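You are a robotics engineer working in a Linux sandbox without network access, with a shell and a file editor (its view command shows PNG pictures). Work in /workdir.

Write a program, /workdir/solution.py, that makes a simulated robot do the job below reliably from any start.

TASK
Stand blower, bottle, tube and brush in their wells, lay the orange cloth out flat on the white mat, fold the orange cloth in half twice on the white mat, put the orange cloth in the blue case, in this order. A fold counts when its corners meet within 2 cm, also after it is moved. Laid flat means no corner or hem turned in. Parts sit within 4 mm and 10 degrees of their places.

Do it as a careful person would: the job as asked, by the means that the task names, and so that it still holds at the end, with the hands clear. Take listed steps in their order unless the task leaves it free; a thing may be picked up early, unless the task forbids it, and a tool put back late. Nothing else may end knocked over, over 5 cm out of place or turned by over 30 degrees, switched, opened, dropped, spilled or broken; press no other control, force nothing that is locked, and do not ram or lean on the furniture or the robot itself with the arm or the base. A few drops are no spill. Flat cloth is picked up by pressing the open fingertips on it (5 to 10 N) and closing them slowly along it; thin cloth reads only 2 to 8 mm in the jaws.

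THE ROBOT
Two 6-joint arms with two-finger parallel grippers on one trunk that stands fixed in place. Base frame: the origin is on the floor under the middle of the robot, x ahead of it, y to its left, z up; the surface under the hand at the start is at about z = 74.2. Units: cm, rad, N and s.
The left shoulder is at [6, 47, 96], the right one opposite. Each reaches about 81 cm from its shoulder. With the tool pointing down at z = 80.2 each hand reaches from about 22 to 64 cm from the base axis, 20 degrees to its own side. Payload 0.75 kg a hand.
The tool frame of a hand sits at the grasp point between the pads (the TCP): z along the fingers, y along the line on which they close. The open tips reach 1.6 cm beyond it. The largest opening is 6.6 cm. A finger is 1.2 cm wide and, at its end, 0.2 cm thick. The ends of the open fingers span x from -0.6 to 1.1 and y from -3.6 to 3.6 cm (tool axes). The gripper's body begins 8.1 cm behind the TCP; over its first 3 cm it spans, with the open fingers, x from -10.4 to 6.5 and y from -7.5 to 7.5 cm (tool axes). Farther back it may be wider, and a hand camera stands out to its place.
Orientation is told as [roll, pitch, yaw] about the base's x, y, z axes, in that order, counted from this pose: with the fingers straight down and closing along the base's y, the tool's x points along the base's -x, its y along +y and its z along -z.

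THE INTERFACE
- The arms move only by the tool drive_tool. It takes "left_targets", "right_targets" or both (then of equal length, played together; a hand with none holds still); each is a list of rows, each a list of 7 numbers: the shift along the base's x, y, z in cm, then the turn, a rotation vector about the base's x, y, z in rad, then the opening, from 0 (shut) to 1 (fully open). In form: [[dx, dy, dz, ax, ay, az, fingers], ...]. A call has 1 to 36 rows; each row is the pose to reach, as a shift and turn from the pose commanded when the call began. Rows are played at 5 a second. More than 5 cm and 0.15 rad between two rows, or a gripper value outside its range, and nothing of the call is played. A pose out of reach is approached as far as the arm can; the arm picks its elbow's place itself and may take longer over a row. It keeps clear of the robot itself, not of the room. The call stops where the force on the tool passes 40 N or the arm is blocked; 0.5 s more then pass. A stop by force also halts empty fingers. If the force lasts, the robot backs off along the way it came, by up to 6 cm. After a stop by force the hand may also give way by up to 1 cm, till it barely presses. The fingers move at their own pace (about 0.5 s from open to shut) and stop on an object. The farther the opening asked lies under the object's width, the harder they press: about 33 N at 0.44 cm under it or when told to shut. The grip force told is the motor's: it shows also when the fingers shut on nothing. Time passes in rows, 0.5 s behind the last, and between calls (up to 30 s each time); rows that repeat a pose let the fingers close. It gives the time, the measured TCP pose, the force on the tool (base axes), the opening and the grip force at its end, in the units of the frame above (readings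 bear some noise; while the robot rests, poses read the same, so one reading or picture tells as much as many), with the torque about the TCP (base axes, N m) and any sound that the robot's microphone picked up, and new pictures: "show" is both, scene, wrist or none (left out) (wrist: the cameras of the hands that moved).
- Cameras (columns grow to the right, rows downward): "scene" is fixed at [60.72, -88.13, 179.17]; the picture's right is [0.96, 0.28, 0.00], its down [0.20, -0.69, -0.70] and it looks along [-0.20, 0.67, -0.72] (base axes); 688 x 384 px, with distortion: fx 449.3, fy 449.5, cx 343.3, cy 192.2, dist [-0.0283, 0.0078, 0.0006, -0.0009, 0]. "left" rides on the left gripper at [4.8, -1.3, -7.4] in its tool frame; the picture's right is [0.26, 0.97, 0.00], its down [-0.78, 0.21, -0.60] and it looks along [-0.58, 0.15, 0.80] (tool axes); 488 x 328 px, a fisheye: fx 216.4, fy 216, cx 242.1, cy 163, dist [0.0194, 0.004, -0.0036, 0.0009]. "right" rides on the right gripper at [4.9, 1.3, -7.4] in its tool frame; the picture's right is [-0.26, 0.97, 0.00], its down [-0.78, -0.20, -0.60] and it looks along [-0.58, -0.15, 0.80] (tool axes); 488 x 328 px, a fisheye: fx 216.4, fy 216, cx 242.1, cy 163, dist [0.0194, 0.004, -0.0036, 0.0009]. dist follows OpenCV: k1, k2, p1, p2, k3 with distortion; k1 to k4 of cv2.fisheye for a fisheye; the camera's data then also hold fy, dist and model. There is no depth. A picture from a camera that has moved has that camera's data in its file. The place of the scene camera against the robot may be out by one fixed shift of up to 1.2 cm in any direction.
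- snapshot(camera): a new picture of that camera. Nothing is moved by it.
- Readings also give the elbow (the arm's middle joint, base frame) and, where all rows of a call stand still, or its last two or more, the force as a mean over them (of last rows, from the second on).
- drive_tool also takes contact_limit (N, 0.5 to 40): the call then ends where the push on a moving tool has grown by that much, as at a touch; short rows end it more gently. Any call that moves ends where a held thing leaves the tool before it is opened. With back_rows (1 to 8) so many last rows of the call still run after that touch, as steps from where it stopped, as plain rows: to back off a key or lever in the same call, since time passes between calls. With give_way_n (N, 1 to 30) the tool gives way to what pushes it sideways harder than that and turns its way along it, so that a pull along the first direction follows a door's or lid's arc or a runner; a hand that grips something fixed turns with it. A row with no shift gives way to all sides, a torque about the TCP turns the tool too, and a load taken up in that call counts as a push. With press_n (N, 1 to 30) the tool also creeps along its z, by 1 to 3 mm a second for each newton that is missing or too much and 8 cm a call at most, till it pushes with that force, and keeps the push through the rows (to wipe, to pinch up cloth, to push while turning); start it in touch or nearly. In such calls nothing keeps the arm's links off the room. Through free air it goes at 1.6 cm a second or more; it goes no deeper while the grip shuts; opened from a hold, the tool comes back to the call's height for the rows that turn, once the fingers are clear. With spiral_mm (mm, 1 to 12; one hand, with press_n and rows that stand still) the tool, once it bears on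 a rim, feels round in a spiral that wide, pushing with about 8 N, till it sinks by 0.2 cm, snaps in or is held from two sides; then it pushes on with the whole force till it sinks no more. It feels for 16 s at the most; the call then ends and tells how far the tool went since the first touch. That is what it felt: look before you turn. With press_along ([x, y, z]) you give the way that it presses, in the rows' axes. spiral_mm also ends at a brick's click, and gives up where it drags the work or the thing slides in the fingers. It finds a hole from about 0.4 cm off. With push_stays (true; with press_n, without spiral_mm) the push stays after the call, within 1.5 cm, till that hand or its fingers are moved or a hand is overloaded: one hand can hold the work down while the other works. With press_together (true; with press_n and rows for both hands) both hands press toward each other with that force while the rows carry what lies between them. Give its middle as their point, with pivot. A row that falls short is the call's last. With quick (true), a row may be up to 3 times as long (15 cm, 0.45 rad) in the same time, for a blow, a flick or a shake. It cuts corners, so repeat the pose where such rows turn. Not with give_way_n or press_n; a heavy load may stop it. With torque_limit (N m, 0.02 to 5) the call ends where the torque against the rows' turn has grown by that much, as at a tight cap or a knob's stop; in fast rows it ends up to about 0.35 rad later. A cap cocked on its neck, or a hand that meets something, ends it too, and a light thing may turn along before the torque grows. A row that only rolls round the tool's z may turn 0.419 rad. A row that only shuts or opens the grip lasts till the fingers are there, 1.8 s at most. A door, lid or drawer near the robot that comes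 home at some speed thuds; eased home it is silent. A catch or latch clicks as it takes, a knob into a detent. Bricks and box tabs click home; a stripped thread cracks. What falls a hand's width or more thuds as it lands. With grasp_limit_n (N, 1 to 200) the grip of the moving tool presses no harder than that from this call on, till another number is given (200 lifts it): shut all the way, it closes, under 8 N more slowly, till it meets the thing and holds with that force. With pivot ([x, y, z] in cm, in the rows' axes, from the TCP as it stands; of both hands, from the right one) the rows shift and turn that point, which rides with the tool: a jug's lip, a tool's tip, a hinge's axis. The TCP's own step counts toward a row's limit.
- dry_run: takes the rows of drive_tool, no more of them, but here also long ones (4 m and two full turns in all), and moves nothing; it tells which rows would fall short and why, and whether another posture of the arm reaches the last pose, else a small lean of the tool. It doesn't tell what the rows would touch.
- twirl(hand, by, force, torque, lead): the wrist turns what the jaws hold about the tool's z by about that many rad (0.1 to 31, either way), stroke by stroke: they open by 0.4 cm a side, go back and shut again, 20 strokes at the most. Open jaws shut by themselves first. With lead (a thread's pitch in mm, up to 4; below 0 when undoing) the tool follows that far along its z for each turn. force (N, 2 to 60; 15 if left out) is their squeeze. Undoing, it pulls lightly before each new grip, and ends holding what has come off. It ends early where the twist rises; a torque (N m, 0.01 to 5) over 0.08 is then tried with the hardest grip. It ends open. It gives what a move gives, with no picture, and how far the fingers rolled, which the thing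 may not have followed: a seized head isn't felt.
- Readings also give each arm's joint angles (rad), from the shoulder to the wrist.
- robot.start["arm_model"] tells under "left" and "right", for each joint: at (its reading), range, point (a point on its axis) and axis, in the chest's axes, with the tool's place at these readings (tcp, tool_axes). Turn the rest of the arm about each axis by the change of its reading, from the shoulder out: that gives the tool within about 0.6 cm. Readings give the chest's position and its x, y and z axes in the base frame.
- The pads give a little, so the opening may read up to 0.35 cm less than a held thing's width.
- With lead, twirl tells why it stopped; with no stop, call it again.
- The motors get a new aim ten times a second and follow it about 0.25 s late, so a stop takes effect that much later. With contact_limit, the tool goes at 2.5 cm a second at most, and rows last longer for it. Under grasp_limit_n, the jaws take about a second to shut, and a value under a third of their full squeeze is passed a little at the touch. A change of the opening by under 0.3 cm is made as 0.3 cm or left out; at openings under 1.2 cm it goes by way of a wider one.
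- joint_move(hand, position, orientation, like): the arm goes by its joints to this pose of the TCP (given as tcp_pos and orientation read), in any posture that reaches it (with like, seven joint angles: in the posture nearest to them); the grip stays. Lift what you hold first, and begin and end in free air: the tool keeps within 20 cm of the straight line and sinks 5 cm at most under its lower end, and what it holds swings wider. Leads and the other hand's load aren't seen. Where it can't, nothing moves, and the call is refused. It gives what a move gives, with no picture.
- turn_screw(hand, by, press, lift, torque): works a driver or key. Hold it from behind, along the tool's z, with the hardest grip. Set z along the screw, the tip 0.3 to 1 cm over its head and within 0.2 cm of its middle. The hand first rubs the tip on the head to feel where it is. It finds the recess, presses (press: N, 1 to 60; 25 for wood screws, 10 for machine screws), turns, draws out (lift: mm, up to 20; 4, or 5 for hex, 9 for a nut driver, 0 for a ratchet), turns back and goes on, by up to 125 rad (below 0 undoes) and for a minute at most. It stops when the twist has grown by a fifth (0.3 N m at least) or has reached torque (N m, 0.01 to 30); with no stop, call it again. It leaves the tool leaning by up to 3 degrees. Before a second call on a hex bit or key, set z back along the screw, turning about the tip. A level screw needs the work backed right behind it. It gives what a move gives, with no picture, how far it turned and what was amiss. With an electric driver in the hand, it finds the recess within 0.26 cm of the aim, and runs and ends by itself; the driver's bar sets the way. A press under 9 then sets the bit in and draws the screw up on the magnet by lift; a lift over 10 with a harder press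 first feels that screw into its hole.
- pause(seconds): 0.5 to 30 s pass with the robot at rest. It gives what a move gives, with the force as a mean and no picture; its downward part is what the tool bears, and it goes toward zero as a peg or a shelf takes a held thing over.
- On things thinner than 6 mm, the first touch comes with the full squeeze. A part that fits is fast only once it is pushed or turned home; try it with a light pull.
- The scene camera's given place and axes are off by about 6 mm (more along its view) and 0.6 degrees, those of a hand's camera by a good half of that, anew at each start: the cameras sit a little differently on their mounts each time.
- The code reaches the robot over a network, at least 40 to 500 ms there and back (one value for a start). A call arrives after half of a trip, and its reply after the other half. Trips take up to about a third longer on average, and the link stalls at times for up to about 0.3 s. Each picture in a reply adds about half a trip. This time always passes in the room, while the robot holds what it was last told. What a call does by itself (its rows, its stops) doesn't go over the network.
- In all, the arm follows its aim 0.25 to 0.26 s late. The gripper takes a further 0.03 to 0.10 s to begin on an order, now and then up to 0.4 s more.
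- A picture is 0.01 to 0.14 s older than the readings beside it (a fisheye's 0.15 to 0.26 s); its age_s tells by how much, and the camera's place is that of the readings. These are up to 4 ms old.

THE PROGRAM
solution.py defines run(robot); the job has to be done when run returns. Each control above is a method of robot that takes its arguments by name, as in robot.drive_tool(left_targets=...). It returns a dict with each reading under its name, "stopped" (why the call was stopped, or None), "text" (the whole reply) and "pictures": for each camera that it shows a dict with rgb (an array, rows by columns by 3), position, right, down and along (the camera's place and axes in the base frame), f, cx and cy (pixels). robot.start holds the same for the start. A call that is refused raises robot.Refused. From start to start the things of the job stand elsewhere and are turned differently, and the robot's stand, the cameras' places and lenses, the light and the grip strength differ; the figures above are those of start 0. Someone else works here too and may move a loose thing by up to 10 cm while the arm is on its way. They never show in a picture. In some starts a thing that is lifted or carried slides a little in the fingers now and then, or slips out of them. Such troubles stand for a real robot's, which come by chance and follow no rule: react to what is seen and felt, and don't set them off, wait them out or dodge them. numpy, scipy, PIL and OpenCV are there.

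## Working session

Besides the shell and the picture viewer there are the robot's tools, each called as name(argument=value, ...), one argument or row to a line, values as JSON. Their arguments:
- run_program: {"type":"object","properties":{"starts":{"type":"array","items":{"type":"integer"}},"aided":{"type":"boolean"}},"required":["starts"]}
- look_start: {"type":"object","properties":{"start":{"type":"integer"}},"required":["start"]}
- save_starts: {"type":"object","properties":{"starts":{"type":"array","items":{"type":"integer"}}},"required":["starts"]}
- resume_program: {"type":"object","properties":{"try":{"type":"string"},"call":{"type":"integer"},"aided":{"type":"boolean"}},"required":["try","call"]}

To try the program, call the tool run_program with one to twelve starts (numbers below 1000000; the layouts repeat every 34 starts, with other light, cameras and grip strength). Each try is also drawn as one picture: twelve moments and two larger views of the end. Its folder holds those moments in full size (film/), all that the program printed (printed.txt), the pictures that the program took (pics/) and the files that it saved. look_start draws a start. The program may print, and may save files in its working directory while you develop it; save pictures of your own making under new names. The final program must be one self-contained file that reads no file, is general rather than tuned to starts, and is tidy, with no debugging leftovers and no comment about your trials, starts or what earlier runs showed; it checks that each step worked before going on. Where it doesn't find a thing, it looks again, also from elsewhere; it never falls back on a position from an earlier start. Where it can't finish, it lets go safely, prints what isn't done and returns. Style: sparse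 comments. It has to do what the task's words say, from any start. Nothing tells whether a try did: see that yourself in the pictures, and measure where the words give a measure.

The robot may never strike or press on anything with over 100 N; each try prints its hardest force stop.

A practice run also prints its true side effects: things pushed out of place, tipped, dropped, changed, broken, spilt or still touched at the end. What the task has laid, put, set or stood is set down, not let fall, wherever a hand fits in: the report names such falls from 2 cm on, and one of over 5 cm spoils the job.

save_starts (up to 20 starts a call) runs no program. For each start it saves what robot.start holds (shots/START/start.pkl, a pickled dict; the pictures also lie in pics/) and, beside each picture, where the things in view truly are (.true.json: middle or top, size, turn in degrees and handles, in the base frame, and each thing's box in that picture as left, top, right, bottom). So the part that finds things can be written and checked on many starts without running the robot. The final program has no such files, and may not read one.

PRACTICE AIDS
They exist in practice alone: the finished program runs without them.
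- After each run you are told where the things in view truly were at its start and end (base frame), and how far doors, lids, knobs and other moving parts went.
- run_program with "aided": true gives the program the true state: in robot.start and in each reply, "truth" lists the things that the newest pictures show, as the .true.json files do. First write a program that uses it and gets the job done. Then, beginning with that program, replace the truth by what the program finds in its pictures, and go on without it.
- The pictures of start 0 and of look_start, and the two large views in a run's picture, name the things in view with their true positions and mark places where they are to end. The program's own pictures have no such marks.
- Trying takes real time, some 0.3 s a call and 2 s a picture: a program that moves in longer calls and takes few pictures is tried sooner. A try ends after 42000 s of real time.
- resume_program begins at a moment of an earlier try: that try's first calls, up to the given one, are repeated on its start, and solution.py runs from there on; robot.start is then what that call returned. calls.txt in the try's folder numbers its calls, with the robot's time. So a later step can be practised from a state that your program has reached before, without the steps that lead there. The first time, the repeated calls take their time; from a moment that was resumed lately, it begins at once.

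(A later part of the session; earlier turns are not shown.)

```bash
cd /workdir && cat src/g_fold.py
```

```text
# ---------------------------------------------------------------- folding the cloth and putting it away

class Folded:
    """Places on a folded cloth, told from its near right corner: to the left, ahead and up."""

    def __init__(self, outline):
        self.near_right, self.far_right, self.far_left, self.near_left = outline.corners()
        self.across = unit(self.near_left - self.near_right)
        self.way = np.cross(self.across, UP)
        self.yaw = bearing(self.way)

    def point(self, left, ahead, z=0.0):
        return self.near_right + left * self.across + ahead * self.way + z * UP


class Folder(Spreader):
    def __init__(self, robot):
        super().__init__(robot)
        self.creased = False
        self.refolds = 0

    def holds_middle(self, arm, across):
        """Whether as much cloth lies before this hand's pinch as behind it."""
        view, runs = self.look(arm), np.arange(7, 17, 0.1)
        lines = at_height(arm.tip, MAT_Z + 0.1) + np.multiply.outer([runs, -runs], np.cross(across, UP))
        ahead, behind = (runs * is_orange(sample(view.colours(), view.project(lines)))).max(1)
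        log("  middle", ahead, behind); dump(dict(view=view, tip=arm.tip, across=across), "middle%03d" % self.ncalls[0])  #D
        return abs(ahead - behind - 0.3) < 1.4

    def first_fold(self, outline):
        """The cloth is hung from its middle line, which lines the halves up by itself, and is laid down towards the right."""
        near_right, far_right, far_left, near_left = outline.quad()
        middles = (near_left + far_left) / 2, (near_right + far_right) / 2
        across, way = unit(middles[0] - middles[1]), -self.mat.R[:, 1]
        grips = {arm: Grip(middle - 2 * arm.side * across, bearing(across) - arm.side * np.pi / 2, 4.0) for arm, middle in zip(self.arms, middles)}
        self.hover(grips)
        self.pinch(grips)
        if not all([self.holds_middle(arm, across) for arm in grips]):
            self.unpinch(grips)
            self.strokes[:4] = 0
            raise Lost("the pinch has missed the middle line")
        first = (self.left.tip + self.right.tip) / 2
        end = (STAND_X + 22, -2.5, MAT_Z) + max(self.mat.centre[0] - 49.5, 0) * np.array([1, 0.3, 0])
        offsets = {arm: 0.98 * at_height(arm.tip - first, 0.0) for arm in grips}
        turn = wrap(bearing(way) + np.pi / 2 - bearing(across))
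        self.cloth_at = end - 6 * way

        def along(*places, **options):
            self.draw({arm: [(at_height(point, MAT_Z + z) + rot(UP * share * turn) @ offsets[arm], grip.closing + share * turn)
                             for point, z, share in places] for arm, grip in grips.items()}, step=1.5, **options)

        along(*[(first + share * (end - 28 * way - first), 17.5, share) for share in np.linspace(0, 1, 9)], rest=6)
        tell(self, "hung")  #D
        # a shallow descent drags the hems, so that no corner gets tucked under
        along(*[(end - back * way, z, 1) for back, z in ((28, 15.5), (18, 11.5), (12, 9), (4, 4), (0, 1.1))])
        tell(self, "laid")  #D
        self.release(dict.fromkeys(grips, 3.5 * way))
        self.creased, self.misses, self.held_line, self.repeats = False, 0, end, 2

    def crease(self, outline):
        """The open fingertips press the first fold flat, place by place."""
        half, arm = Folded(outline), self.right
        way = unit(half.far_right - half.near_right)
        grips = [Grip(half.point(0.9, 0) + ahead * way, bearing(way) + np.pi, 4.0) for ahead in (4, 11.3, 18.6, 25.5)]
        grips = [{arm: grip} for grip in grips if self.can_take(arm, grip)]
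        for grip in grips:
            if grip is grips[0]:
                self.hover(grip)
            self.touch_down(grip, 9)
            self.lift_off(grip)
        tell(self, "HALF"); log("  creased", len(grips))  #D
        self.creased = True

    def off_place(self, outline):
        """The shift that brings a half or a quarter to where both hands can work on it, clear of the wells."""
        if outline.is_folded(2):
            return np.clip(outline.centre, (44, -1, MAT_Z), (47.5, 3, MAT_Z)) - outline.centre
        return (min(self.mat.centre[0] + 9, 48.5), max(self.mat.centre[1] - 7, 2), MAT_Z) - outline.centre

    def turn(self, outline):
        """Turns the half till its fold lies along the right side."""
        axis = heading(outline.long_bearing())
        turn, aside = -1.025 * bearing(axis) * UP, np.sign(bearing(axis)) * np.cross(axis, UP)
        shift = (max(self.mat.centre[0] - 10, 41), max(self.mat.centre[1] - 4, 3), MAT_Z) - outline.centre
        self.shove({arm: [outline.centre + share * (shift + (0, y, 0)) + arm.side * rot(share * turn) @ ((radius + share) * axis + lead * aside)
                          for share in np.linspace(0, 1, 20)] for arm in self.arms}
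                   for y, (radius, lead) in itertools.product((0, 2, -2, 4), ((11, 5), (9.5, 3.5))))

    def slide(self, outline):
        """Draws the cloth into place by its leading part."""
        shift = self.off_place(outline)
        ahead = outline.centre + np.outer(np.linspace(8, 0, 9), unit(shift))
        self.shove({arm: np.linspace(point, point + shift, min(int(norm(shift) / 0.6) + 3, 30))}
                   for point in ahead[outline.depth(ahead) > 2] for arm in self.arms)

    def corner_near(self, arm, point, outward, within):
        """The cloth's outermost corner about this point, as a hand at work sees it."""
        view, grid = self.look(arm), Grid(point, within, 0.08)
        cloth = grid.xy[ndimage.binary_opening(is_orange(grid.draw(view, view.colours(), MAT_Z + 0.2)), iterations=2)]
        if not len(cloth):
            raise Lost("the cloth's corner is not in sight")
        reach = cloth @ outward[:2]
        return at_height(cloth[reach > reach.max() - 0.3].mean(0), MAT_Z) + 0.2 * outward

    def shut_from_above(self, arm, pose_for, opening):
        """Shuts the hand while the lower finger keeps its place; pose_for gives a pose for its height and the opening."""
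        poses = [pose_for(0.8 - 0.5 * share, share * opening) for share in np.linspace(1, 0, 7)[1:]]
        self.follow({arm: poses}, {arm: 0.0}, rest=3, grasp_limit_n=200)

    def take_end(self, half):
        """The right hand lifts the closed corner of the near end. There the left one gets a finger under both layers
        and runs it along to the loose corners."""
        def under(along, depth, z=0.3, opening=5.5, askew=0.0):
            return left.on_lower_finger(half.point(along, depth, z), half.yaw - 0.35 - 0.25 * askew, 0.8 + 0.05 * askew, opening, 0.7 * askew)

        left, right = self.arms
        grip = Grip(half.point(1.4, 0.8), half.yaw + np.pi, 3.6, 1.8 * half.way, 0.6 * half.across, -0.06)
        self.hover({right: grip}, {left: under(16, 0, 4)})
        self.pinch({right: grip}, press=5, squeeze=200, within=0.45)
        tell(self, "pinched")  #D
        high, low = (right.hand(at_height(right.tip, MAT_Z) + shift, grip.closing, grip.lean)
                     for shift in (4.4 * UP + 0.8 * half.across + 0.3 * half.way, 2.2 * UP))
        self.move({right: [high], left: [under(3.5, -2, 5, askew=1)]}, {left: 5.5 / FULL_OPEN}, step=1.5)
        near(self, "before", left)  #D
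        self.go(left, under(2.5, -0.5, 1.0, askew=1), under(2.0, 2.8, askew=1), step=0.8)
        near(self, "in", left)  #D
        self.go(left, under(6.0, 2.3, askew=0.7), step=0.8)
        self.move({right: [low], left: [under(norm(half.near_left - half.near_right) - 5.5, 1.9)]}, step=0.6, rest=2)
        tell(self, "mid")  #D
        along = (self.corner_near(left, half.near_left, unit(half.across - half.way), 4) - half.near_right) @ half.across - 1.7
        self.go(left, under(along, 1.9), step=0.6)
        self.shut_from_above(left, lambda z, opening: under(along, 1.9, z, opening), 5.5)
        tell(self, "shut"); near(self, "shut", left); log("  along", along)  #D

    def drag_for(self, half, grip):
        """How far to draw the half back and aside, so that the right hand gets to the far end and keeps clear of the wells."""
        def merit(drag):
            poses = [self.right.hand(half.far_right + drag + (x, 2.5, 1.5), grip.closing, grip.lean) for x in (-5, 0)]
            gap = min(hand_gap(pose, grip.width, self.obstacles()) for pose in poses)
            return min(gap, 3) - 8 * max(np.arccos(-poses[1][1][2, 2]) - 0.75, 0) - 0.1 * norm(drag - (-7.7, 1.7, 0))

        return max((np.array([-back, aside, 0]) for back in np.arange(3, half.near_right[0] - 22.5) for aside in range(7)), key=merit)

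    def second_fold(self, outline):
        """The near end is drawn back till both hands reach the far one, and is laid on that."""
        def carry(places, **options):
            self.draw({arm: [(middle + arm.side * span / 2 * line, grip.closing) for middle, line in places] for arm, grip in grips.items()},
                      leans={arm: grip.lean for arm, grip in grips.items()}, **options)

        half, (way, across, _) = Folded(outline), self.mat.R.T
        self.take_end(half)
        span, first = (self.left.tip - self.right.tip) @ half.across, at_height((self.left.tip + self.right.tip) / 2, MAT_Z)
        lean = 0.5 + 0.037 * max(11.4 - span, 0)
        grips = {arm: Grip(arm.tip, self.mat.yaw + (1 - arm.side) * np.pi / 2, 3.5, lean=-lean * arm.side * across) for arm in self.arms}
        drag = self.drag_for(half, grips[self.right])
        leans = np.outer((0.3, np.clip(1.2 - 0.08 * span, 0.3, 0.55)), -across - 0.45 * way), [0.6 * across] * 2
        self.move({arm: [arm.hand(first + shift + arm.side * span / 2 * across + 3 * UP, grips[arm].closing, lean) for shift, lean in zip((0, drag), both)]
                   for arm, both in zip(self.arms, leans)}, step=1.5)
        log("  span", span)  #D
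        tell(self, "back"); held_log(self); near(self, "back", self.left); near(self, "back", self.right)  #D
        carry([(first + drag + run * way + z * UP, across) for run, z in ((5, 7.5), (9, 8.5), (13, 8))], step=1.2)
        tell(self, "top_")  #D
        far_left, far_right = (self.corner_near(arm, corner + drag - 1.2 * way, unit(way + arm.side * across), 5)
                               for arm, corner in zip(self.arms, (half.far_left, half.far_right)))
        log("  seen", self.mat.local(far_left), self.mat.local(far_right))  #D
        across = unit(far_left - far_right)
        way = np.cross(across, UP)
        last, line = far_left - (1.8 + span / 2) * across - 3.5 * way, across - 0.4 / span * way
        self.cloth_at = last - 3.5 * way
        carry([(last - 0.4 * way + 3.3 * UP, line), (last + 1.7 * UP, line)], step=1.0)
        tell(self, "down_")  #D
        self.shed(grips, {arm: last + arm.side * span / 2 * line + 1.7 * UP for arm in grips}, way, 3)
        tell(self, "FOLDED")  #D
        self.creased, self.misses = False, 0

    def gapes(self, outline):
        """Whether the uppermost of the quarter's four loose corners stands too far above the others."""
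        arm, corner = self.right, outline.corners()[2]
        pose = self.viewpoint(arm, corner, 7, 0.57 - bearing(corner - arm.shoulder), 3.7, 0.4)
        self.take_turn(arm)
        rise = self.rises_from({arm: pose}, [corner])[0]
        self.go(arm, arm.raised(arm.pose, 8), step=3)
        return rise > 0.95 + 0.4 * self.creased + 0.05 * self.refolds

    def iron_stack(self, outline):
        quarter, self.creased = Folded(outline), True
        self.iron(self.left, quarter.far_left - 1.2 * quarter.way, quarter.across, 4.2, 8)

    def unfold(self, outline):
        self.refolds += 1
        self.spread_once(outline)

    def shed(self, grips, points, way, sweep):
        """The front finger opens and lets the held hem fall forward, then the rear one slides out over it."""
        def paths(stages):
            return {arm: [arm.on_rear_finger(points[arm] + run * way + 0.65 * min(run, 1) * UP, grip.closing, grip.lean, share * grip.width, way)
                          for run, share in stages] for arm, grip in grips.items()}

        shares = np.linspace(0.2, 1, 5)
        self.follow(paths([(0, share) for share in shares]), {arm: grip.width / FULL_OPEN for arm, grip in grips.items()}, grasp_limit_n=200)
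        self.follow(paths([(share * sweep, 1) for share in shares]))
        self.lift_off(grips)

    def in_case(self, outline):
        return np.abs(self.case.local(outline.points)[:, :2]).max() < Case.HALF

    def take_spine(self, quarter):
        """The left hand holds the cloth down while the right one works a finger in under the second fold."""
        def under(along, depth, z, opening=4.0):
            return right.on_lower_finger(quarter.point(along, depth, z), max(quarter.yaw, 0) + 0.2, 0.85, opening)

        left, right = self.arms
        pin = {left: Grip(quarter.point(8, 10), quarter.yaw + np.pi / 4, 0.0, lean=-0.5 * quarter.across)}
        track = np.array([(1, -0.4), (11, 1.2), (7.3, 2.2)])
        self.hover(pin, {right: under(*track[0], 4)})
        self.touch_down(pin, 5)
        self.go(right, under(*track[0], 2.5), grip=4.0 / FULL_OPEN)
        self.go(right, under(*track[0], 0.5), step=1)
        self.land([right], 2)
        near(self, "down", right)  #D
        for start, end in zip(track, track[1:]):
            z = right.tip[2] + 2.0 * right.slope - MAT_Z
            places = np.linspace(start, end, int(norm(end - start) / 0.6) + 2)[1:]
            self.follow({right: [under(*place, z) for place in places]}, press_n=2, press_along=[0, 0, -1])
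            tell(self, "slid"); near(self, "slid", right)  #D
        self.shut_from_above(right, lambda z, opening: under(*track[-1], z, opening), 4.0)
        tell(self, "spine"); near(self, "shut", right)  #D
        whole = right.opening > 0.33
        if not whole:
            self.go(right, under(*track[-1], 0.4, 3.0), grip=3.0 / FULL_OPEN, step=0.4)
            self.go(right, under(track[-1, 0], -2, 0.6, 3.0), under(track[-1, 0], -3, 6, 3.0), step=0.8)
        self.lift_off(pin)
        self.park(left)
        if not whole:
            self.misses += 1
            raise Lost("a layer has stayed on the mat")

    def stow(self, outline):
        """The cloth is drawn round by its fold, like a trailer, and in over the case's wall."""
        def tow(places, step):
            poses = [arm.on_lower_finger(self.case.point(x, y, Case.FLOOR + z), self.case.yaw + yaw, pitch, 0.0) for x, y, z, yaw, pitch in places]
            if self.go(arm, *poses, step=step) or arm.opening < 0.04:
                raise Lost("the cloth has slipped")

        arm = self.right
        self.take_spine(Folded(outline))
        rough = Case.guess(self.scene(), self.mat)
        log("  case off", rough and rough.place - self.case.place)  #D
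        if rough and norm(rough.centre - self.case.centre) > 2:
            self.place_case(rough)
        x, y = self.case.local(arm.tip)[:2]
        tow([(x - 4, y - 1, 2, 0.5, 0.6), (0.9 * x - 5.5, y - 5, 3, 1.0, 0.3), (0.5 * x - 5, y - 11, 4, 1.5, 0.2), (-1, 15, 7.5, 1.52, 0.2)], 1.2)
        tell(self, "turned"); wide(self, "turned", arm)  #D
        self.cloth_at = self.case.point(0, 0, Case.FLOOR)
        tow([(0.8, y, z, 1.52, 0) for y, z in ((7, 7.5), (3.5, 5.5), (-1.5, 3), (-3.5, 1))], 1.1)
        tell(self, "in")  #D
        last = self.case.point(0.8, -3.5, Case.FLOOR + 1)
        self.shed({arm: Grip(last, arm.closing, 3.0)}, {arm: last}, -self.case.R[:, 1], 2)
        tell(self, "STOWED")  #D
```

```bash
cd /workdir && cat src/h_job.py src/z_run.py build.sh ed.py
```

```text
# ---------------------------------------------------------------- the job

ROUNDS = 150


class Job(Folder):
    def __init__(self, robot):
        super().__init__(robot)
        self.cloth_state = "not laid flat, folded or in the case"

    def pack_items(self):
        self.locate_case()
        for item in self.items:
            self.pack(item)
            log("PACKED", item.name, self.reading["t"])  #D
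        self.heap = self.heap[:0]

    def next_step(self, outline, folds):
        """What to do with the cloth as it is seen now, and with how many sound folds that leaves it."""
        if folds == 2 and outline.is_folded(2) and outline.sides()[2] < 15.6:
            if norm(self.off_place(outline)) > 1.2:
                return self.slide, 2
            if self.gapes(outline):
                return (self.unfold, 0) if self.creased else (self.iron_stack, 2)
            return self.stow, 2
        dent = outline.dents()[0].max()
        if folds == 1 and not self.creased and 380 < outline.area < 470 and dent < 2.5:
            return self.crease, 1
        if folds == 1 and outline.is_folded(1):
            if abs(outline.long_bearing()) > 0.13:
                return self.turn, 1
            if norm(self.off_place(outline)) > 1.5:
                return self.slide, 1
            return self.second_fold, 2
        if outline.area > 755 and outline.sides().min() > 25.5 and dent < 3:
            on_mat = np.abs(self.mat.local(outline.points)).max() < MAT_HALF
            if self.strokes[4] < 3 and not (on_mat and abs(outline.yaw()) < 0.12 and norm(outline.centre - self.flat_place()) < 3):
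                return self.square_up, 0
            if self.short_hem(outline) is not None:
                return self.smooth, 0
            if on_mat and outline.area > 795:
                if self.has_curls(outline) and self.strokes[5] < 3 - (dent > 1.2):
                    return self.uncurl, 0
                if outline.is_folded(0) and np.all(self.rises < STANDING):
                    return self.first_fold, 1
            if dent > 1.5:
                return self.turn_over, 0
        return self.spread_once, 0

    def pack_cloth(self):
        """Where a step has gone wrong it is tried again, or the cloth is spread anew."""
        folds, stuck = 0, False
        folds = V.get("folds", 0)  #D
        for _ in range(ROUNDS):
            if folds == 2:
                self.park(self.left)
                self.locate_case()
            outline = self.see_cloth(37 - 5 * folds)
            log("   shape", folds, outline.sides(), *outline.dents(), "CALL", self.ncalls); rel(self, "   true")  #D
            if folds == 2 and self.case.gap(outline.centre) < 6:
                if self.in_case(outline) and outline.is_folded(2, 1.04):
                    self.cloth_state = None
                    return
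                folds = 0
            try:
                step, after = (self.spread_once, 0) if stuck else self.next_step(outline, folds)
                log("STEP", step.__name__)  #D
                folds, stuck = min(folds, after), False
                self.cloth_state = ("not laid flat, folded or in the case", "not folded twice or in the case", "not in the case")[folds]
                step(outline)
                folds = after
            except (Lost, OutOfReach) as trouble:
                log("LOST", repr(trouble), traceback.format_exc()[-300:] if isinstance(trouble, OutOfReach) else "")  #D
                stuck = isinstance(trouble, OutOfReach)
                self.drop_safely()
        raise Trouble("the cloth does not come right")

    def let_go_of_all(self):
        if self.held:
            self.rid_hand()
        self.drop_safely()
        self.park(*self.arms)

    def undone(self):
        missing = [f"the {item.name} is not in its well" for item in self.items if item not in self.packed]
        return missing + [f"the cloth is {self.cloth_state}"] * bool(self.cloth_state)


def run(robot):
    job = Job(robot)
    try:
        job.calibrate()
        job.pack_items()
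        job.pack_cloth()
        job.park(*job.arms)
    except (Trouble, ValueError, IndexError) as trouble:
        print(f"Stopped: {trouble}. Not done: {'; '.join(job.undone()) or 'nothing'}.")
        try:
            job.let_go_of_all()
        except Trouble as further:
            print(f"The hands could not be cleared: {further}.")
#!/bin/bash
# usage: build.sh [experiment.py]
cd /workdir
if [ -n "$1" ]; then cat src/[a-y]_*.py dev.py "$1" > solution.py; else cat src/[a-z]_*.py | grep -v "#D$" > solution.py; fi
cat src/[a-y]_*.py dev.py > lib.py
python3 -c "import ast;ast.parse(open('solution.py').read())"
def path(f): return '/workdir/'+(f if f.endswith('.py') else f'src/{f}.py')
def sub(f,a,b,n=1):
    f=path(f); s=open(f).read(); assert s.count(a)==n,(f,a,s.count(a)); open(f,'w').write(s.replace(a,b))
def cut(f,a,b,new):
    f=path(f); s=open(f).read(); i=s.index(a); j=s.index(b,i) if b else len(s); open(f,'w').write(s[:i]+new+s[j:])
```

```bash
cd /workdir && cat src/e_outline.py && grep -n "def \|^class " src/f_cloth.py src/d_items.py
```

```text
# ---------------------------------------------------------------- seeing cloth

SIDE = 29.8
# after no, one and two folds: least and most area, shortest and longest sides, deepest dent
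SHAPES = ((805, 920, (27.5, 31.5), 1.2),
          (390, 470, ([13.2, 13.2, 28, 28], [15.9, 15.9, 31, 31]), 1.3),
          (180, 245, (12.8, 15.9), 1.5))


def is_orange(rgb):
    red, green, blue = np.moveaxis(rgb, -1, 0)
    clipped = red > 238
    return np.maximum(red - green, clipped * (red - blue)) > 0.085 * (rgb.sum(-1) + 20)


class Vertex:
    """A place where the outline turns sharply; it may be a corner of the cloth or only the end of a fold."""

    def __init__(self, outline, index):
        self.index = index
        self.point = outline.at(index)
        self.ways, self.runs, lines, bends = [], [], [], []
        for sense in (1, -1):
            points = outline.at(index + sense * np.arange(3, 14))
            way = np.linalg.svd(points - points.mean(0))[2][0]
            way *= np.sign(way @ (points[-1] - points[0]))
            self.ways.append(way)
            lines.append(points.mean(0))
            bends.append(np.abs(cross(way, points - points.mean(0))).max())
            self.runs.append(outline.straight_run(index, sense))
        self.angle = np.arccos(np.clip(self.ways[0] @ self.ways[1], -1, 1))
        self.outward = -unit(self.ways[0] + self.ways[1])
        tip = lines[0] + self.ways[0] * cross(lines[1] - lines[0], self.ways[1]) / (cross(*self.ways) + 1e-6)
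        self.blunt, self.bend = norm(tip - self.point), max(bends)
        self.score = np.exp(-((self.angle - np.pi / 2) / 0.3) ** 2 - (self.blunt / 0.8) ** 2 - (self.bend / 0.25) ** 2)


class Outline:
    """The outline of the cloth on the table, counterclockwise, as some pictures agree on it."""

    STEP = 0.25

    def __init__(self, views, centre):
        self.views = views
        self.grid = Grid(centre, 42, 0.14)
        cloth, bare = np.any([self.cover(view) for view in views], 0)
        mask = cv2.morphologyEx((cloth & ~bare).astype(np.uint8), cv2.MORPH_CLOSE, np.ones((3, 3)))
        contours = cv2.findContours(mask, cv2.RETR_EXTERNAL, cv2.CHAIN_APPROX_NONE)[0]
        self.area = max(map(cv2.contourArea, contours), default=0) * self.grid.step**2
        if self.area < 50:
            raise Lost("the cloth is not in sight")
        contour = max(contours, key=cv2.contourArea)
        self.mask = cv2.drawContours(np.zeros_like(mask), [contour], -1, 1, -1) > 0
        self.centre = at_height(self.grid.xy[self.mask].mean(0), MAT_Z)
        self.unseen = at_height(self.grid.xy[ndimage.binary_dilation(self.mask, iterations=2) & ~cloth & ~bare], MAT_Z)
        self.whole = len(self.unseen) < 25
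        points = ndimage.gaussian_filter1d(self.grid.origin + self.grid.step * contour[:, 0, ::-1], 1.2, axis=0, mode="wrap")
        if cross(points, np.roll(points, -1, 0)).sum() < 0:
            points = points[::-1]
        length = np.r_[0, np.cumsum(norm(np.diff(points, axis=0)))]
        self.points = at_height(np.c_[[np.interp(np.arange(0, length[-1], self.STEP), length, c) for c in points.T]].T, MAT_Z)
        ahead, behind = (unit(np.roll(self.points, shift, 0) - self.points) for shift in (-7, 7))
        sharpness = np.where(cross(ahead, behind) > 0, (ahead * behind).sum(1), -1)
        peaks = (sharpness > -0.8) & (sharpness == ndimage.maximum_filter1d(sharpness, 13, mode="wrap"))
        self.vertices = [Vertex(self, index) for index in np.flatnonzero(peaks)]

    def cover(self, view):
        """Where the picture shows cloth, and where it shows that there is none."""
        rgb = self.grid.draw(view, view.colours(), MAT_Z + 0.1)
        orange = is_orange(rgb)
        return orange, ~orange & ((rgb.max(-1) > 85) | (greenness(rgb) > 0.06))

    def moved_in(self, view):
        return np.sum(ndimage.binary_erosion(self.mask, iterations=9) & self.cover(view)[1]) * self.grid.step**2 > 14

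    def at(self, index):
        return self.points[index % len(self.points)]

    def straight_run(self, index, sense):
        """For how many steps from this point on the outline stays about straight."""
        points = self.at(index + sense * np.arange(int(SIDE / self.STEP) + 4))
        for count in range(8, len(points), 2):
            chord = points[count] - points[0]
            if np.abs(cross(unit(chord), points[:count] - points[0])).max() > 0.3 + 0.03 * norm(chord):
                break
        return count - 2

    def depth(self, points):
        """How far points lie inside the outline."""
        contour = self.points[:, :2].astype(np.float32)
        return np.array([cv2.pointPolygonTest(contour, (float(x), float(y)), True) for x, y, _ in np.atleast_2d(points)])

    def quad(self, yaw=0.0):
        """Where straight lines fitted to the four sides meet, counterclockwise from the near right."""
        corners = at_height(cv2.boxPoints(cv2.minAreaRect(self.points[:, :2].astype(np.float32))), MAT_Z)
        middle = corners.mean(0)
        corners = np.array(sorted(corners, key=lambda corner: wrap(bearing(corner - middle) - yaw)))
        for _ in range(2):
            lines = []
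            for a, b in zip(corners, np.roll(corners, -1, 0)):
                share, inside = (self.points - a) @ (b - a) / norm(b - a) ** 2, cross(unit(b - a), self.points - a)
                near = self.points[(np.abs(share - 0.5) < 0.42) & (inside < 4)]
                if len(near) < 8:
                    return corners
                fit = cv2.fitLine(near[:, :2].astype(np.float32), cv2.DIST_L1, 0, 0.01, 0.01).ravel()
                lines.append((at_height(fit[2:], MAT_Z), at_height(fit[:2], 0.0)))
            corners = np.array([p + u * cross(q - p, v) / (cross(u, v) + 1e-6) for (p, u), (q, v) in zip(lines[-1:] + lines, lines)])
        return corners

    def corners(self):
        """As quad, but told by the outline close to each corner."""
        quad, corners = self.quad(), []
        for corner, *neighbours in zip(quad, np.roll(quad, 1, 0), np.roll(quad, -1, 0)):
            near = self.points[norm(self.points - corner) < 3.5] - corner
            corners.append(corner + sum(np.percentile(near @ way, 80) * way for way in unit(corner - np.array(neighbours))))
        return np.array(corners)

    def sides(self):
        """The lengths of the right, far, left and near side."""
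        return norm(np.roll(self.quad(), -1, 0) - self.quad())

    def yaw(self):
        near_right, far_right, far_left, near_left = self.quad()
        return bearing(far_right + far_left - near_right - near_left)

    def long_bearing(self):
        """The bearing of the long sides, between ahead to the right and back to the left."""
        return (self.yaw() + np.pi / 2 * (np.argmax(self.sides()) % 2) + np.pi / 4) % np.pi - np.pi / 4

    def dents(self):
        """How far the outline falls short of its four corners, and of its sides at the most."""
        corners = self.quad()
        along = np.vstack([np.linspace(a, b, 21)[2:-2] for a, b in zip(corners, np.roll(corners, -1, 0))])
        return -self.depth(corners), -self.depth(along).min()

    def is_folded(self, times, scale=1.0):
        """Whether this is the outline of the whole cloth, a half or a quarter of it, with nothing turned in or standing out."""
        least, most, (short, long), dent = SHAPES[times]
        sides, (corners, along) = np.sort(self.sides()) / scale, self.dents()
        return least < self.area / scale**2 < most and corners.max() < dent and along < dent + 0.3 and np.all(sides > short) and np.all(sides < long)
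src/f_cloth.py:12:def hand_balls(pose):
src/f_cloth.py:16:def balls_gap(a, b):
src/f_cloth.py:20:def arms_gap(poses):
src/f_cloth.py:31:class Grip:
src/f_cloth.py:34:    def __init__(self, point, closing, width, drift=np.zeros(3), lean=np.zeros(3), slope=0.0):
src/f_cloth.py:40:class ClothHands(ItemHands):
src/f_cloth.py:43:    def __init__(self, robot):
src/f_cloth.py:49:    def follow(self, paths, *arguments, **options):
src/f_cloth.py:51:        def off_walls(p, R):
src/f_cloth.py:59:    def cloth_views(self, centre, height):
src/f_cloth.py:70:    def see_cloth(self, height=37.0):
src/f_cloth.py:87:    def can_take(self, arm, grip):
src/f_cloth.py:92:    def bear_down(self, rows, press=4, **options):
src/f_cloth.py:100:    def land(self, arms, press=4):
src/f_cloth.py:107:    def hover(self, grips, helper=()):
src/f_cloth.py:124:    def touch_down(self, grips, press, within=1.0):
src/f_cloth.py:129:        def above(height):
src/f_cloth.py:145:    def pinch(self, grips, press=4, squeeze=15, thickness=0.07, within=0.4):
src/f_cloth.py:162:    def unpinch(self, grips):
src/f_cloth.py:173:    def lift_off(self, arms):
src/f_cloth.py:176:    def fingertips(self, arm, track):
src/f_cloth.py:186:    def shove(self, options, press=4, relax=False):
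src/f_cloth.py:205:    def release(self, sweeps):
src/f_cloth.py:210:    def draw(self, routes, **options):
src/f_cloth.py:217:    def drop_safely(self):
src/f_cloth.py:252:class Hang:
src/f_cloth.py:255:    def __init__(self, mat, grips, turns, way):
src/f_cloth.py:261:    def at(self, x, z, share=1.0):
src/f_cloth.py:272:    def poses(self, *place):
src/f_cloth.py:275:    def keep_off(self, balls, end):
src/f_cloth.py:277:        def gap(aside):
src/f_cloth.py:287:    def gap(self):
src/f_cloth.py:292:class Spreader(ClothHands):
src/f_cloth.py:295:    def __init__(self, robot):
src/f_cloth.py:302:    def corner_grips(self, arm, outline, vertex, toward):
src/f_cloth.py:318:    def twist(arm, point, closing):
src/f_cloth.py:321:    def turns_freely(self, arm, grip, stations):
src/f_cloth.py:326:    def drape(self, outline, vertex):
src/f_cloth.py:349:    def lay_plan(self, outline, a, b):
src/f_cloth.py:365:    def free_sweep(self, arm, sweep, opening):
src/f_cloth.py:375:    def lay(self, hang, taut):
src/f_cloth.py:378:        def along(*places, **options):
src/f_cloth.py:410:    def haul(self, outline):
src/f_cloth.py:424:    def flat_place(self):
src/f_cloth.py:427:    def square_up(self, outline):
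src/f_cloth.py:436:    def short_hem(self, outline):
src/f_cloth.py:443:    def smooth(self, outline):
src/f_cloth.py:461:    def rises_from(self, poses, corners):
src/f_cloth.py:476:    def has_curls(self, outline):
src/f_cloth.py:488:    def handiest(self, arm, grips):
src/f_cloth.py:493:    def iron(self, arm, tip, way, length, press):
src/f_cloth.py:504:    def crimp(self, arm, corner, way, inward):
src/f_cloth.py:514:    def uncurl(self, outline):
src/f_cloth.py:526:    def was_held(self, a, b):
src/f_cloth.py:529:    def pair_score(self, outline, a, b):
src/f_cloth.py:550:    def turn_over(self, outline):
src/f_cloth.py:554:    def spread_once(self, outline, over=False):
src/d_items.py:9:class Lost(Trouble):
src/d_items.py:13:def hand_gap(pose, opening, balls):
src/d_items.py:23:class ItemHands(Cell):
src/d_items.py:26:    def __init__(self, robot):
src/d_items.py:36:    def take_turn(self, arm):
src/d_items.py:41:    def rise(self, arm, z=89.0):
src/d_items.py:45:    def viewpoint(self, arm, target, height, swing=0.0, back=0.25, dip=0.42):
src/d_items.py:55:    def look_at(self, arm, target, height=27.0, swing=0.0):
src/d_items.py:64:    def lookouts(self, last=None):
src/d_items.py:74:    def note_heap(self, view):
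src/d_items.py:81:    def ground(self, item, point):
src/d_items.py:88:    def find(self, item, views, fallen=False):
src/d_items.py:91:    def locate(self, item, fallen=False):
src/d_items.py:106:    def see_case(self, view):
src/d_items.py:119:    def place_case(self, case):
src/d_items.py:124:    def locate_case(self):
src/d_items.py:135:    def room(self, pose, shape=HAND_CORNERS):
src/d_items.py:143:    def obstacles(self, but=None):
src/d_items.py:147:    def opening_for(item):
src/d_items.py:151:    def grasp_pose(item, foot, yaw, tilt):
src/d_items.py:156:    def stand_off(item, pose):
src/d_items.py:160:    def clearance(self, pose, above, opening, balls):
src/d_items.py:164:    def approach(self, arm, item, foot, tilts, opening, margin=0.0):
src/d_items.py:180:    def mat_places(self, item, cost):
src/d_items.py:184:        def crowding(foot):
src/d_items.py:190:    def free_place(self, arm, item, tilt, start, aside=False):
src/d_items.py:192:        def cost(foot):
src/d_items.py:203:    def way_to_well(self, item):
src/d_items.py:213:    def close_on(self, arm, item):
src/d_items.py:224:    def check_grip(self, arm, item):
src/d_items.py:230:    def inspect(self, arm, item):
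src/d_items.py:249:    def pick(self, arm, item, pose_for, above):
src/d_items.py:270:    def pick_standing(self, arm, item, yaw, tilt):
src/d_items.py:271:        def pose_for(item):
src/d_items.py:276:    def upright_tilt(self):
src/d_items.py:279:    def holding_pose(self, foot, yaw, short=0.0):
src/d_items.py:284:    def foot_in(self, pose):
src/d_items.py:287:    def carry(self, arm, item, goal, lowest):
src/d_items.py:311:    def let_go(self, arm, item, opening):
src/d_items.py:317:    def set_down(self, arm, item, foot, yaw, short=0.0):
src/d_items.py:327:    def put_back(self, arm, item):
src/d_items.py:334:    def press_home(self, item, yaw):
src/d_items.py:338:        def depth():
src/d_items.py:341:        def sink(goal, step, force):
src/d_items.py:362:    def insert(self, item):
src/d_items.py:384:    def in_well(self, item):
src/d_items.py:393:    def lying_pose(self, item, foot, axis, R):
src/d_items.py:398:    def lying_grasp(self, arm, item, foot, axis, attitudes):
src/d_items.py:408:    def pick_lying(self, arm, item, R):
src/d_items.py:409:        def pose_for(item):
src/d_items.py:414:    def stand_up(self, item):
src/d_items.py:416:        def over_the_top(axis):
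src/d_items.py:433:    def lay_better(self, arm, item, R, attitudes_for):
src/d_items.py:452:    def fetch(self, item):
src/d_items.py:466:    def rid_hand(self):
src/d_items.py:478:    def pack(self, item):
```

```bash
cd /workdir && cat full.py && ls runs | tail -30
```

```text
ROUNDS=64
def run(robot):
    def body(c):
        try:
            c.calibrate(); c.calibrated=1; c.pack_items()
            checkpoint(c,'packed'); log('CALL',c.ncalls)
            c.pack_cloth(); c.park(*c.arms); log('DONE',c.reading['t'],c.ncalls)
        except Trouble as e:
            log('FAILED',traceback.format_exc()[-500:]); print('FAILED',e); c.let_go_of_all()
    record(Job,robot,body)
285_start214
285_start215
285_start216
285_start217
285_start218
285_start219
285_start220
285_start221
285_start222
285_start223
286_start240
286_start241
286_start242
286_start243
286_start244
286_start245
286_start246
286_start247
286_start248
286_start249
286_start250
286_start251
287_start241
287_start243
287_start244
288_start240
288_start243
288_start244
288_start245
288_start246
```

```bash
cd /workdir && sed -n 424,600p src/f_cloth.py
```

```text
    def flat_place(self):
        return self.mat.point(*np.clip((42.5, 6) - self.mat.centre[:2], (-2.5, -2), (2, 0)))

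    def square_up(self, outline):
        """On its own side, each hand draws the corner that leads the way to where the flat cloth belongs."""
        starts = outline.centre + 0.8 * (outline.quad() - outline.centre)
        goals = self.flat_place() + 0.41 * SIDE * np.array([(-1, -1, 0), (1, -1, 0), (1, 1, 0), (-1, 1, 0)]) @ self.mat.R.T
        self.strokes[4] += 1
        leading = {arm: far if (goals - starts)[[near, far], 0].sum() > 0 else near for arm, near, far in ((self.left, 3, 2), (self.right, 0, 1))}
        self.shove({arm: np.linspace(starts[i], goals[i], 12) + inset * unit(outline.centre - starts[i]) for arm, i in leading.items()}
                   for inset in (0, 2, 4))

    def short_hem(self, outline):
        """The side that most needs smoothing, or None."""
        dents = outline.dents()[0]
        short = (28.6, 28.7, 28.7, 29.3) - outline.sides() + max(815 - outline.area, 0) / 40 - (0.4, 0.9, 0.4, 1.2) * self.strokes[:4]
        need = (short > 0) | (np.maximum(dents, np.roll(dents, -1)) > 1.7) & (self.strokes[:4] == 0)
        return next((side for side in (1, 3, 0, 2) if need[side] and self.strokes[side] < 2), None)

    def smooth(self, outline):
        """Both hands stroke a hem that lies short out to its corners."""
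        side, corners = self.short_hem(outline), outline.quad()
        side = V.pop("side", side)  #D
        self.strokes[side] += 1
        ends = corners[list(((0, 1), (2, 1), (2, 3), (3, 0))[side])]
        middle, inward = ends.mean(0), np.cross(UP, unit(corners[side - 3] - corners[side]))
        options = []
        for arm, way in zip(self.arms, unit(ends - middle)):
            tracks = (middle + np.linspace((SIDE / 2 - 5.4) * way + inward, SIDE / 2 * way, 9) + inset * inward - short * way
                      for short, inset in sorted(itertools.product((0, 3.5, 7), (1, 2.5, 4, 6)), key=sum) if inset < 5 or outline.sides()[side] < 27.6)
            options.append(list(itertools.islice((track for track in tracks if any(self.fingertips(arm, track))), 3)))
        log("  stroke", side, [o and ((o[0][0] - middle) @ inward, norm(o[0][0] - middle)) for o in options])  #D
        try:
            self.shove((dict(zip(self.arms, pair)) for pair in itertools.product(*options)), relax=True)
        except OutOfReach:
            self.strokes[side] = 9

    def rises_from(self, poses, corners):
        """How high corners stand. Each hand looks low across the cloth, so a raised tip shows beyond its place."""
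        if None in poses.values():
            return np.zeros(len(poses))
        self.move({arm: [pose] for arm, pose in poses.items()}, dict.fromkeys(poses, 1.0), step=3, rest=2)
        rises = []
        for arm, corner in zip(poses, corners):
            view, grid = self.mat.trued(self.look(arm)), Grid(corner, 7, 0.1)
            cloth = grid.xy[is_orange(grid.draw(view, view.colours(), MAT_Z + 0.1))] - corner[:2]
            ray = corner - view.p
            way = unit(ray[:2])
            rises.append(np.max(cloth[np.abs(cross(way, cloth)) < 1.7] @ way, initial=0) * -ray[2] / norm(ray[:2]))
            rise_note(self, view, corner, rises[-1])  #D
        return np.array(rises)

    def has_curls(self, outline):
        """Whether a corner of the flat cloth stands up or is turned in."""
        corners = outline.corners()
        spots = corners[2:].mean(0), corners[:2].mean(0)
        for pair in ([1, 2], [0, 3]):
            poses = {arm: self.viewpoint(arm, spot, 14, bearing(corner - spot) - bearing(spot - arm.shoulder), 0.22, 0.2)
                     for arm, spot, corner in zip(self.arms, spots, corners[pair])}
            self.rises[pair] = self.rises_from(poses, corners[pair])
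        self.move({arm: [arm.raised(arm.pose, 8)] for arm in self.arms}, step=3)
        log("  blunt", -outline.depth(corners))  #D
        return np.any(self.rises > CURL) or outline.depth(corners).min() < -BLUNT

    def handiest(self, arm, grips):
        """Of these grips, the one within reach that twists the wrist least."""
        grips = [grip for grip in grips if self.can_take(arm, grip) and self.turns_freely(arm, grip, [])]
        return min(grips, key=lambda grip: abs(self.twist(arm, grip.point, grip.closing)), default=None)

    def iron(self, arm, tip, way, length, press):
        """One finger holds the cloth down while the other strokes this way, up to the tip."""
        grip = self.handiest(arm, [Grip(tip - (length + 0.3) * way, bearing(sense * way), 0.01, slope=0.25 / press * sense) for sense in (1, -1)])
        if grip:
            self.hover({arm: grip})
            self.touch_down({arm: grip}, press, 0.4)
            self.bear_down({arm: [(share * length / 2 * way, share * length / FULL_OPEN) for share in np.r_[np.linspace(0.2, 1, 5), 1, 1]]},
                           press, grasp_limit_n=200)
            self.lift_off([arm])
        tell(self, "ironed" if grip else "no iron"); near(self, "ironed", arm)  #D

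    def crimp(self, arm, corner, way, inward):
        """A pinch along the hem bends a corner down that would spring up again if it were only pressed flat."""
        grip = self.handiest(arm, [Grip(corner + 2 * way + 0.7 * inward, bearing(sense * way), 3.6, 1.8 * way) for sense in (1, -1)])
        if grip:
            self.hover({arm: grip})
            self.pinch({arm: grip}, thickness=-1)
            near(self, "crimped", arm)  #D
            self.unpinch({arm: grip})
        tell(self, "crimped" if grip else "no crimp"); near(self, "after", arm)  #D

    def uncurl(self, outline):
        """Standing corners are crimped along one hem, the next time along the other, and at last only ironed."""
        corners, earlier = outline.corners(), int(self.strokes[5])
        self.strokes[5] += 1
        self.strokes[:4] = np.minimum(self.strokes[:4], 1)
        for index, (arm, corner) in enumerate(zip((self.right, self.right, self.left, self.left), corners)):
            depth = outline.depth(corner)[0]
            if self.rises[index] > (2, 2, 1)[earlier] * CURL[index] or depth < -BLUNT:
                self.iron(arm, corner, unit(corner - outline.centre), np.clip(0.2 - 2 * depth, 2.2, 5), 5)
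            if self.rises[index] > CURL[index] and earlier < 2:
                self.crimp(arm, corner, *unit(corners[np.roll((3 - index, index ^ 1), earlier)] - corner))

    def was_held(self, a, b):
        return norm((a.point + b.point) / 2 - self.held_line) < 4.5

    def pair_score(self, outline, a, b):
        """How much is to be gained by holding two vertices, and whether they are seen to be the ends of a straight hem."""
        line = b.point - a.point
        apart = norm(line)
        in_line = min(max(way @ line for way in a.ways), -min(way @ line for way in b.ways)) > 0.96 * apart
        hem = in_line and abs(apart - SIDE) < 2
        depths = cross(unit(line), outline.grid.xy[outline.mask] - a.point[:2])
        beyond = np.mean(depths > 0)
        score = (a.score + 0.15) * (b.score + 0.15) * np.exp(-abs(apart - SIDE) / 15 - min(beyond, 1 - beyond) / 0.25)
        if hem:
            # the swing opens what is turned in at the far end, but not along the sides
            filled = np.sum(np.abs(depths) < 24) * outline.grid.step**2 / (24 * SIDE)
            score *= 3 + 6 * min(filled, 1) ** 10
        if apart > SIDE + 2 and outline.area > 380:
            score *= 0.25
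        if abs(line @ self.mat.R[:, 1]) > 0.7 * apart:
            score *= 0.3**self.stale
        if self.was_held(a, b) and outline.area < 540:
            score *= 0.2**self.repeats
        return score * (1 if beyond > 0.5 else 2), hem

    def turn_over(self, outline):
        """A corner that is turned under can only be stroked out once it lies on top."""
        self.spread_once(outline, over=True)

    def spread_once(self, outline, over=False):
        self.strokes = np.zeros(6)
        couples = [(a, b) for a, b in itertools.permutations(outline.vertices, 2) if norm(a.point - b.point) > 15 and outline.area > 260]
        for (score, hem), a, b in sorted([(self.pair_score(outline, a, b), a, b) for a, b in couples], key=lambda option: -option[0][0]):
            hang = self.lay_plan(outline, a, b)
            if hang:
                log("lay", outline.vertices.index(a), outline.vertices.index(b), score, hem, [g.rank for g in hang.grips.values()], hang.skew, hang.way, self.stale)  #D
                if over:
                    hang.way = -hang.way
                repeats = 1 + self.repeats * self.was_held(a, b)
                self.lay(hang, hem)
                self.repeats = repeats
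                self.stale = self.stale + 1 if outline.area > 540 and abs(hang.skew) < 0.8 else 0
                return
        vertices = outline.vertices if self.case.gap(outline.centre) > 0 else []
        for vertex in sorted(vertices, key=lambda v: -(v.score + 0.2) * norm(v.point - outline.centre) ** 2):
            if self.drape(outline, vertex):
                return
        self.haul(outline)
```

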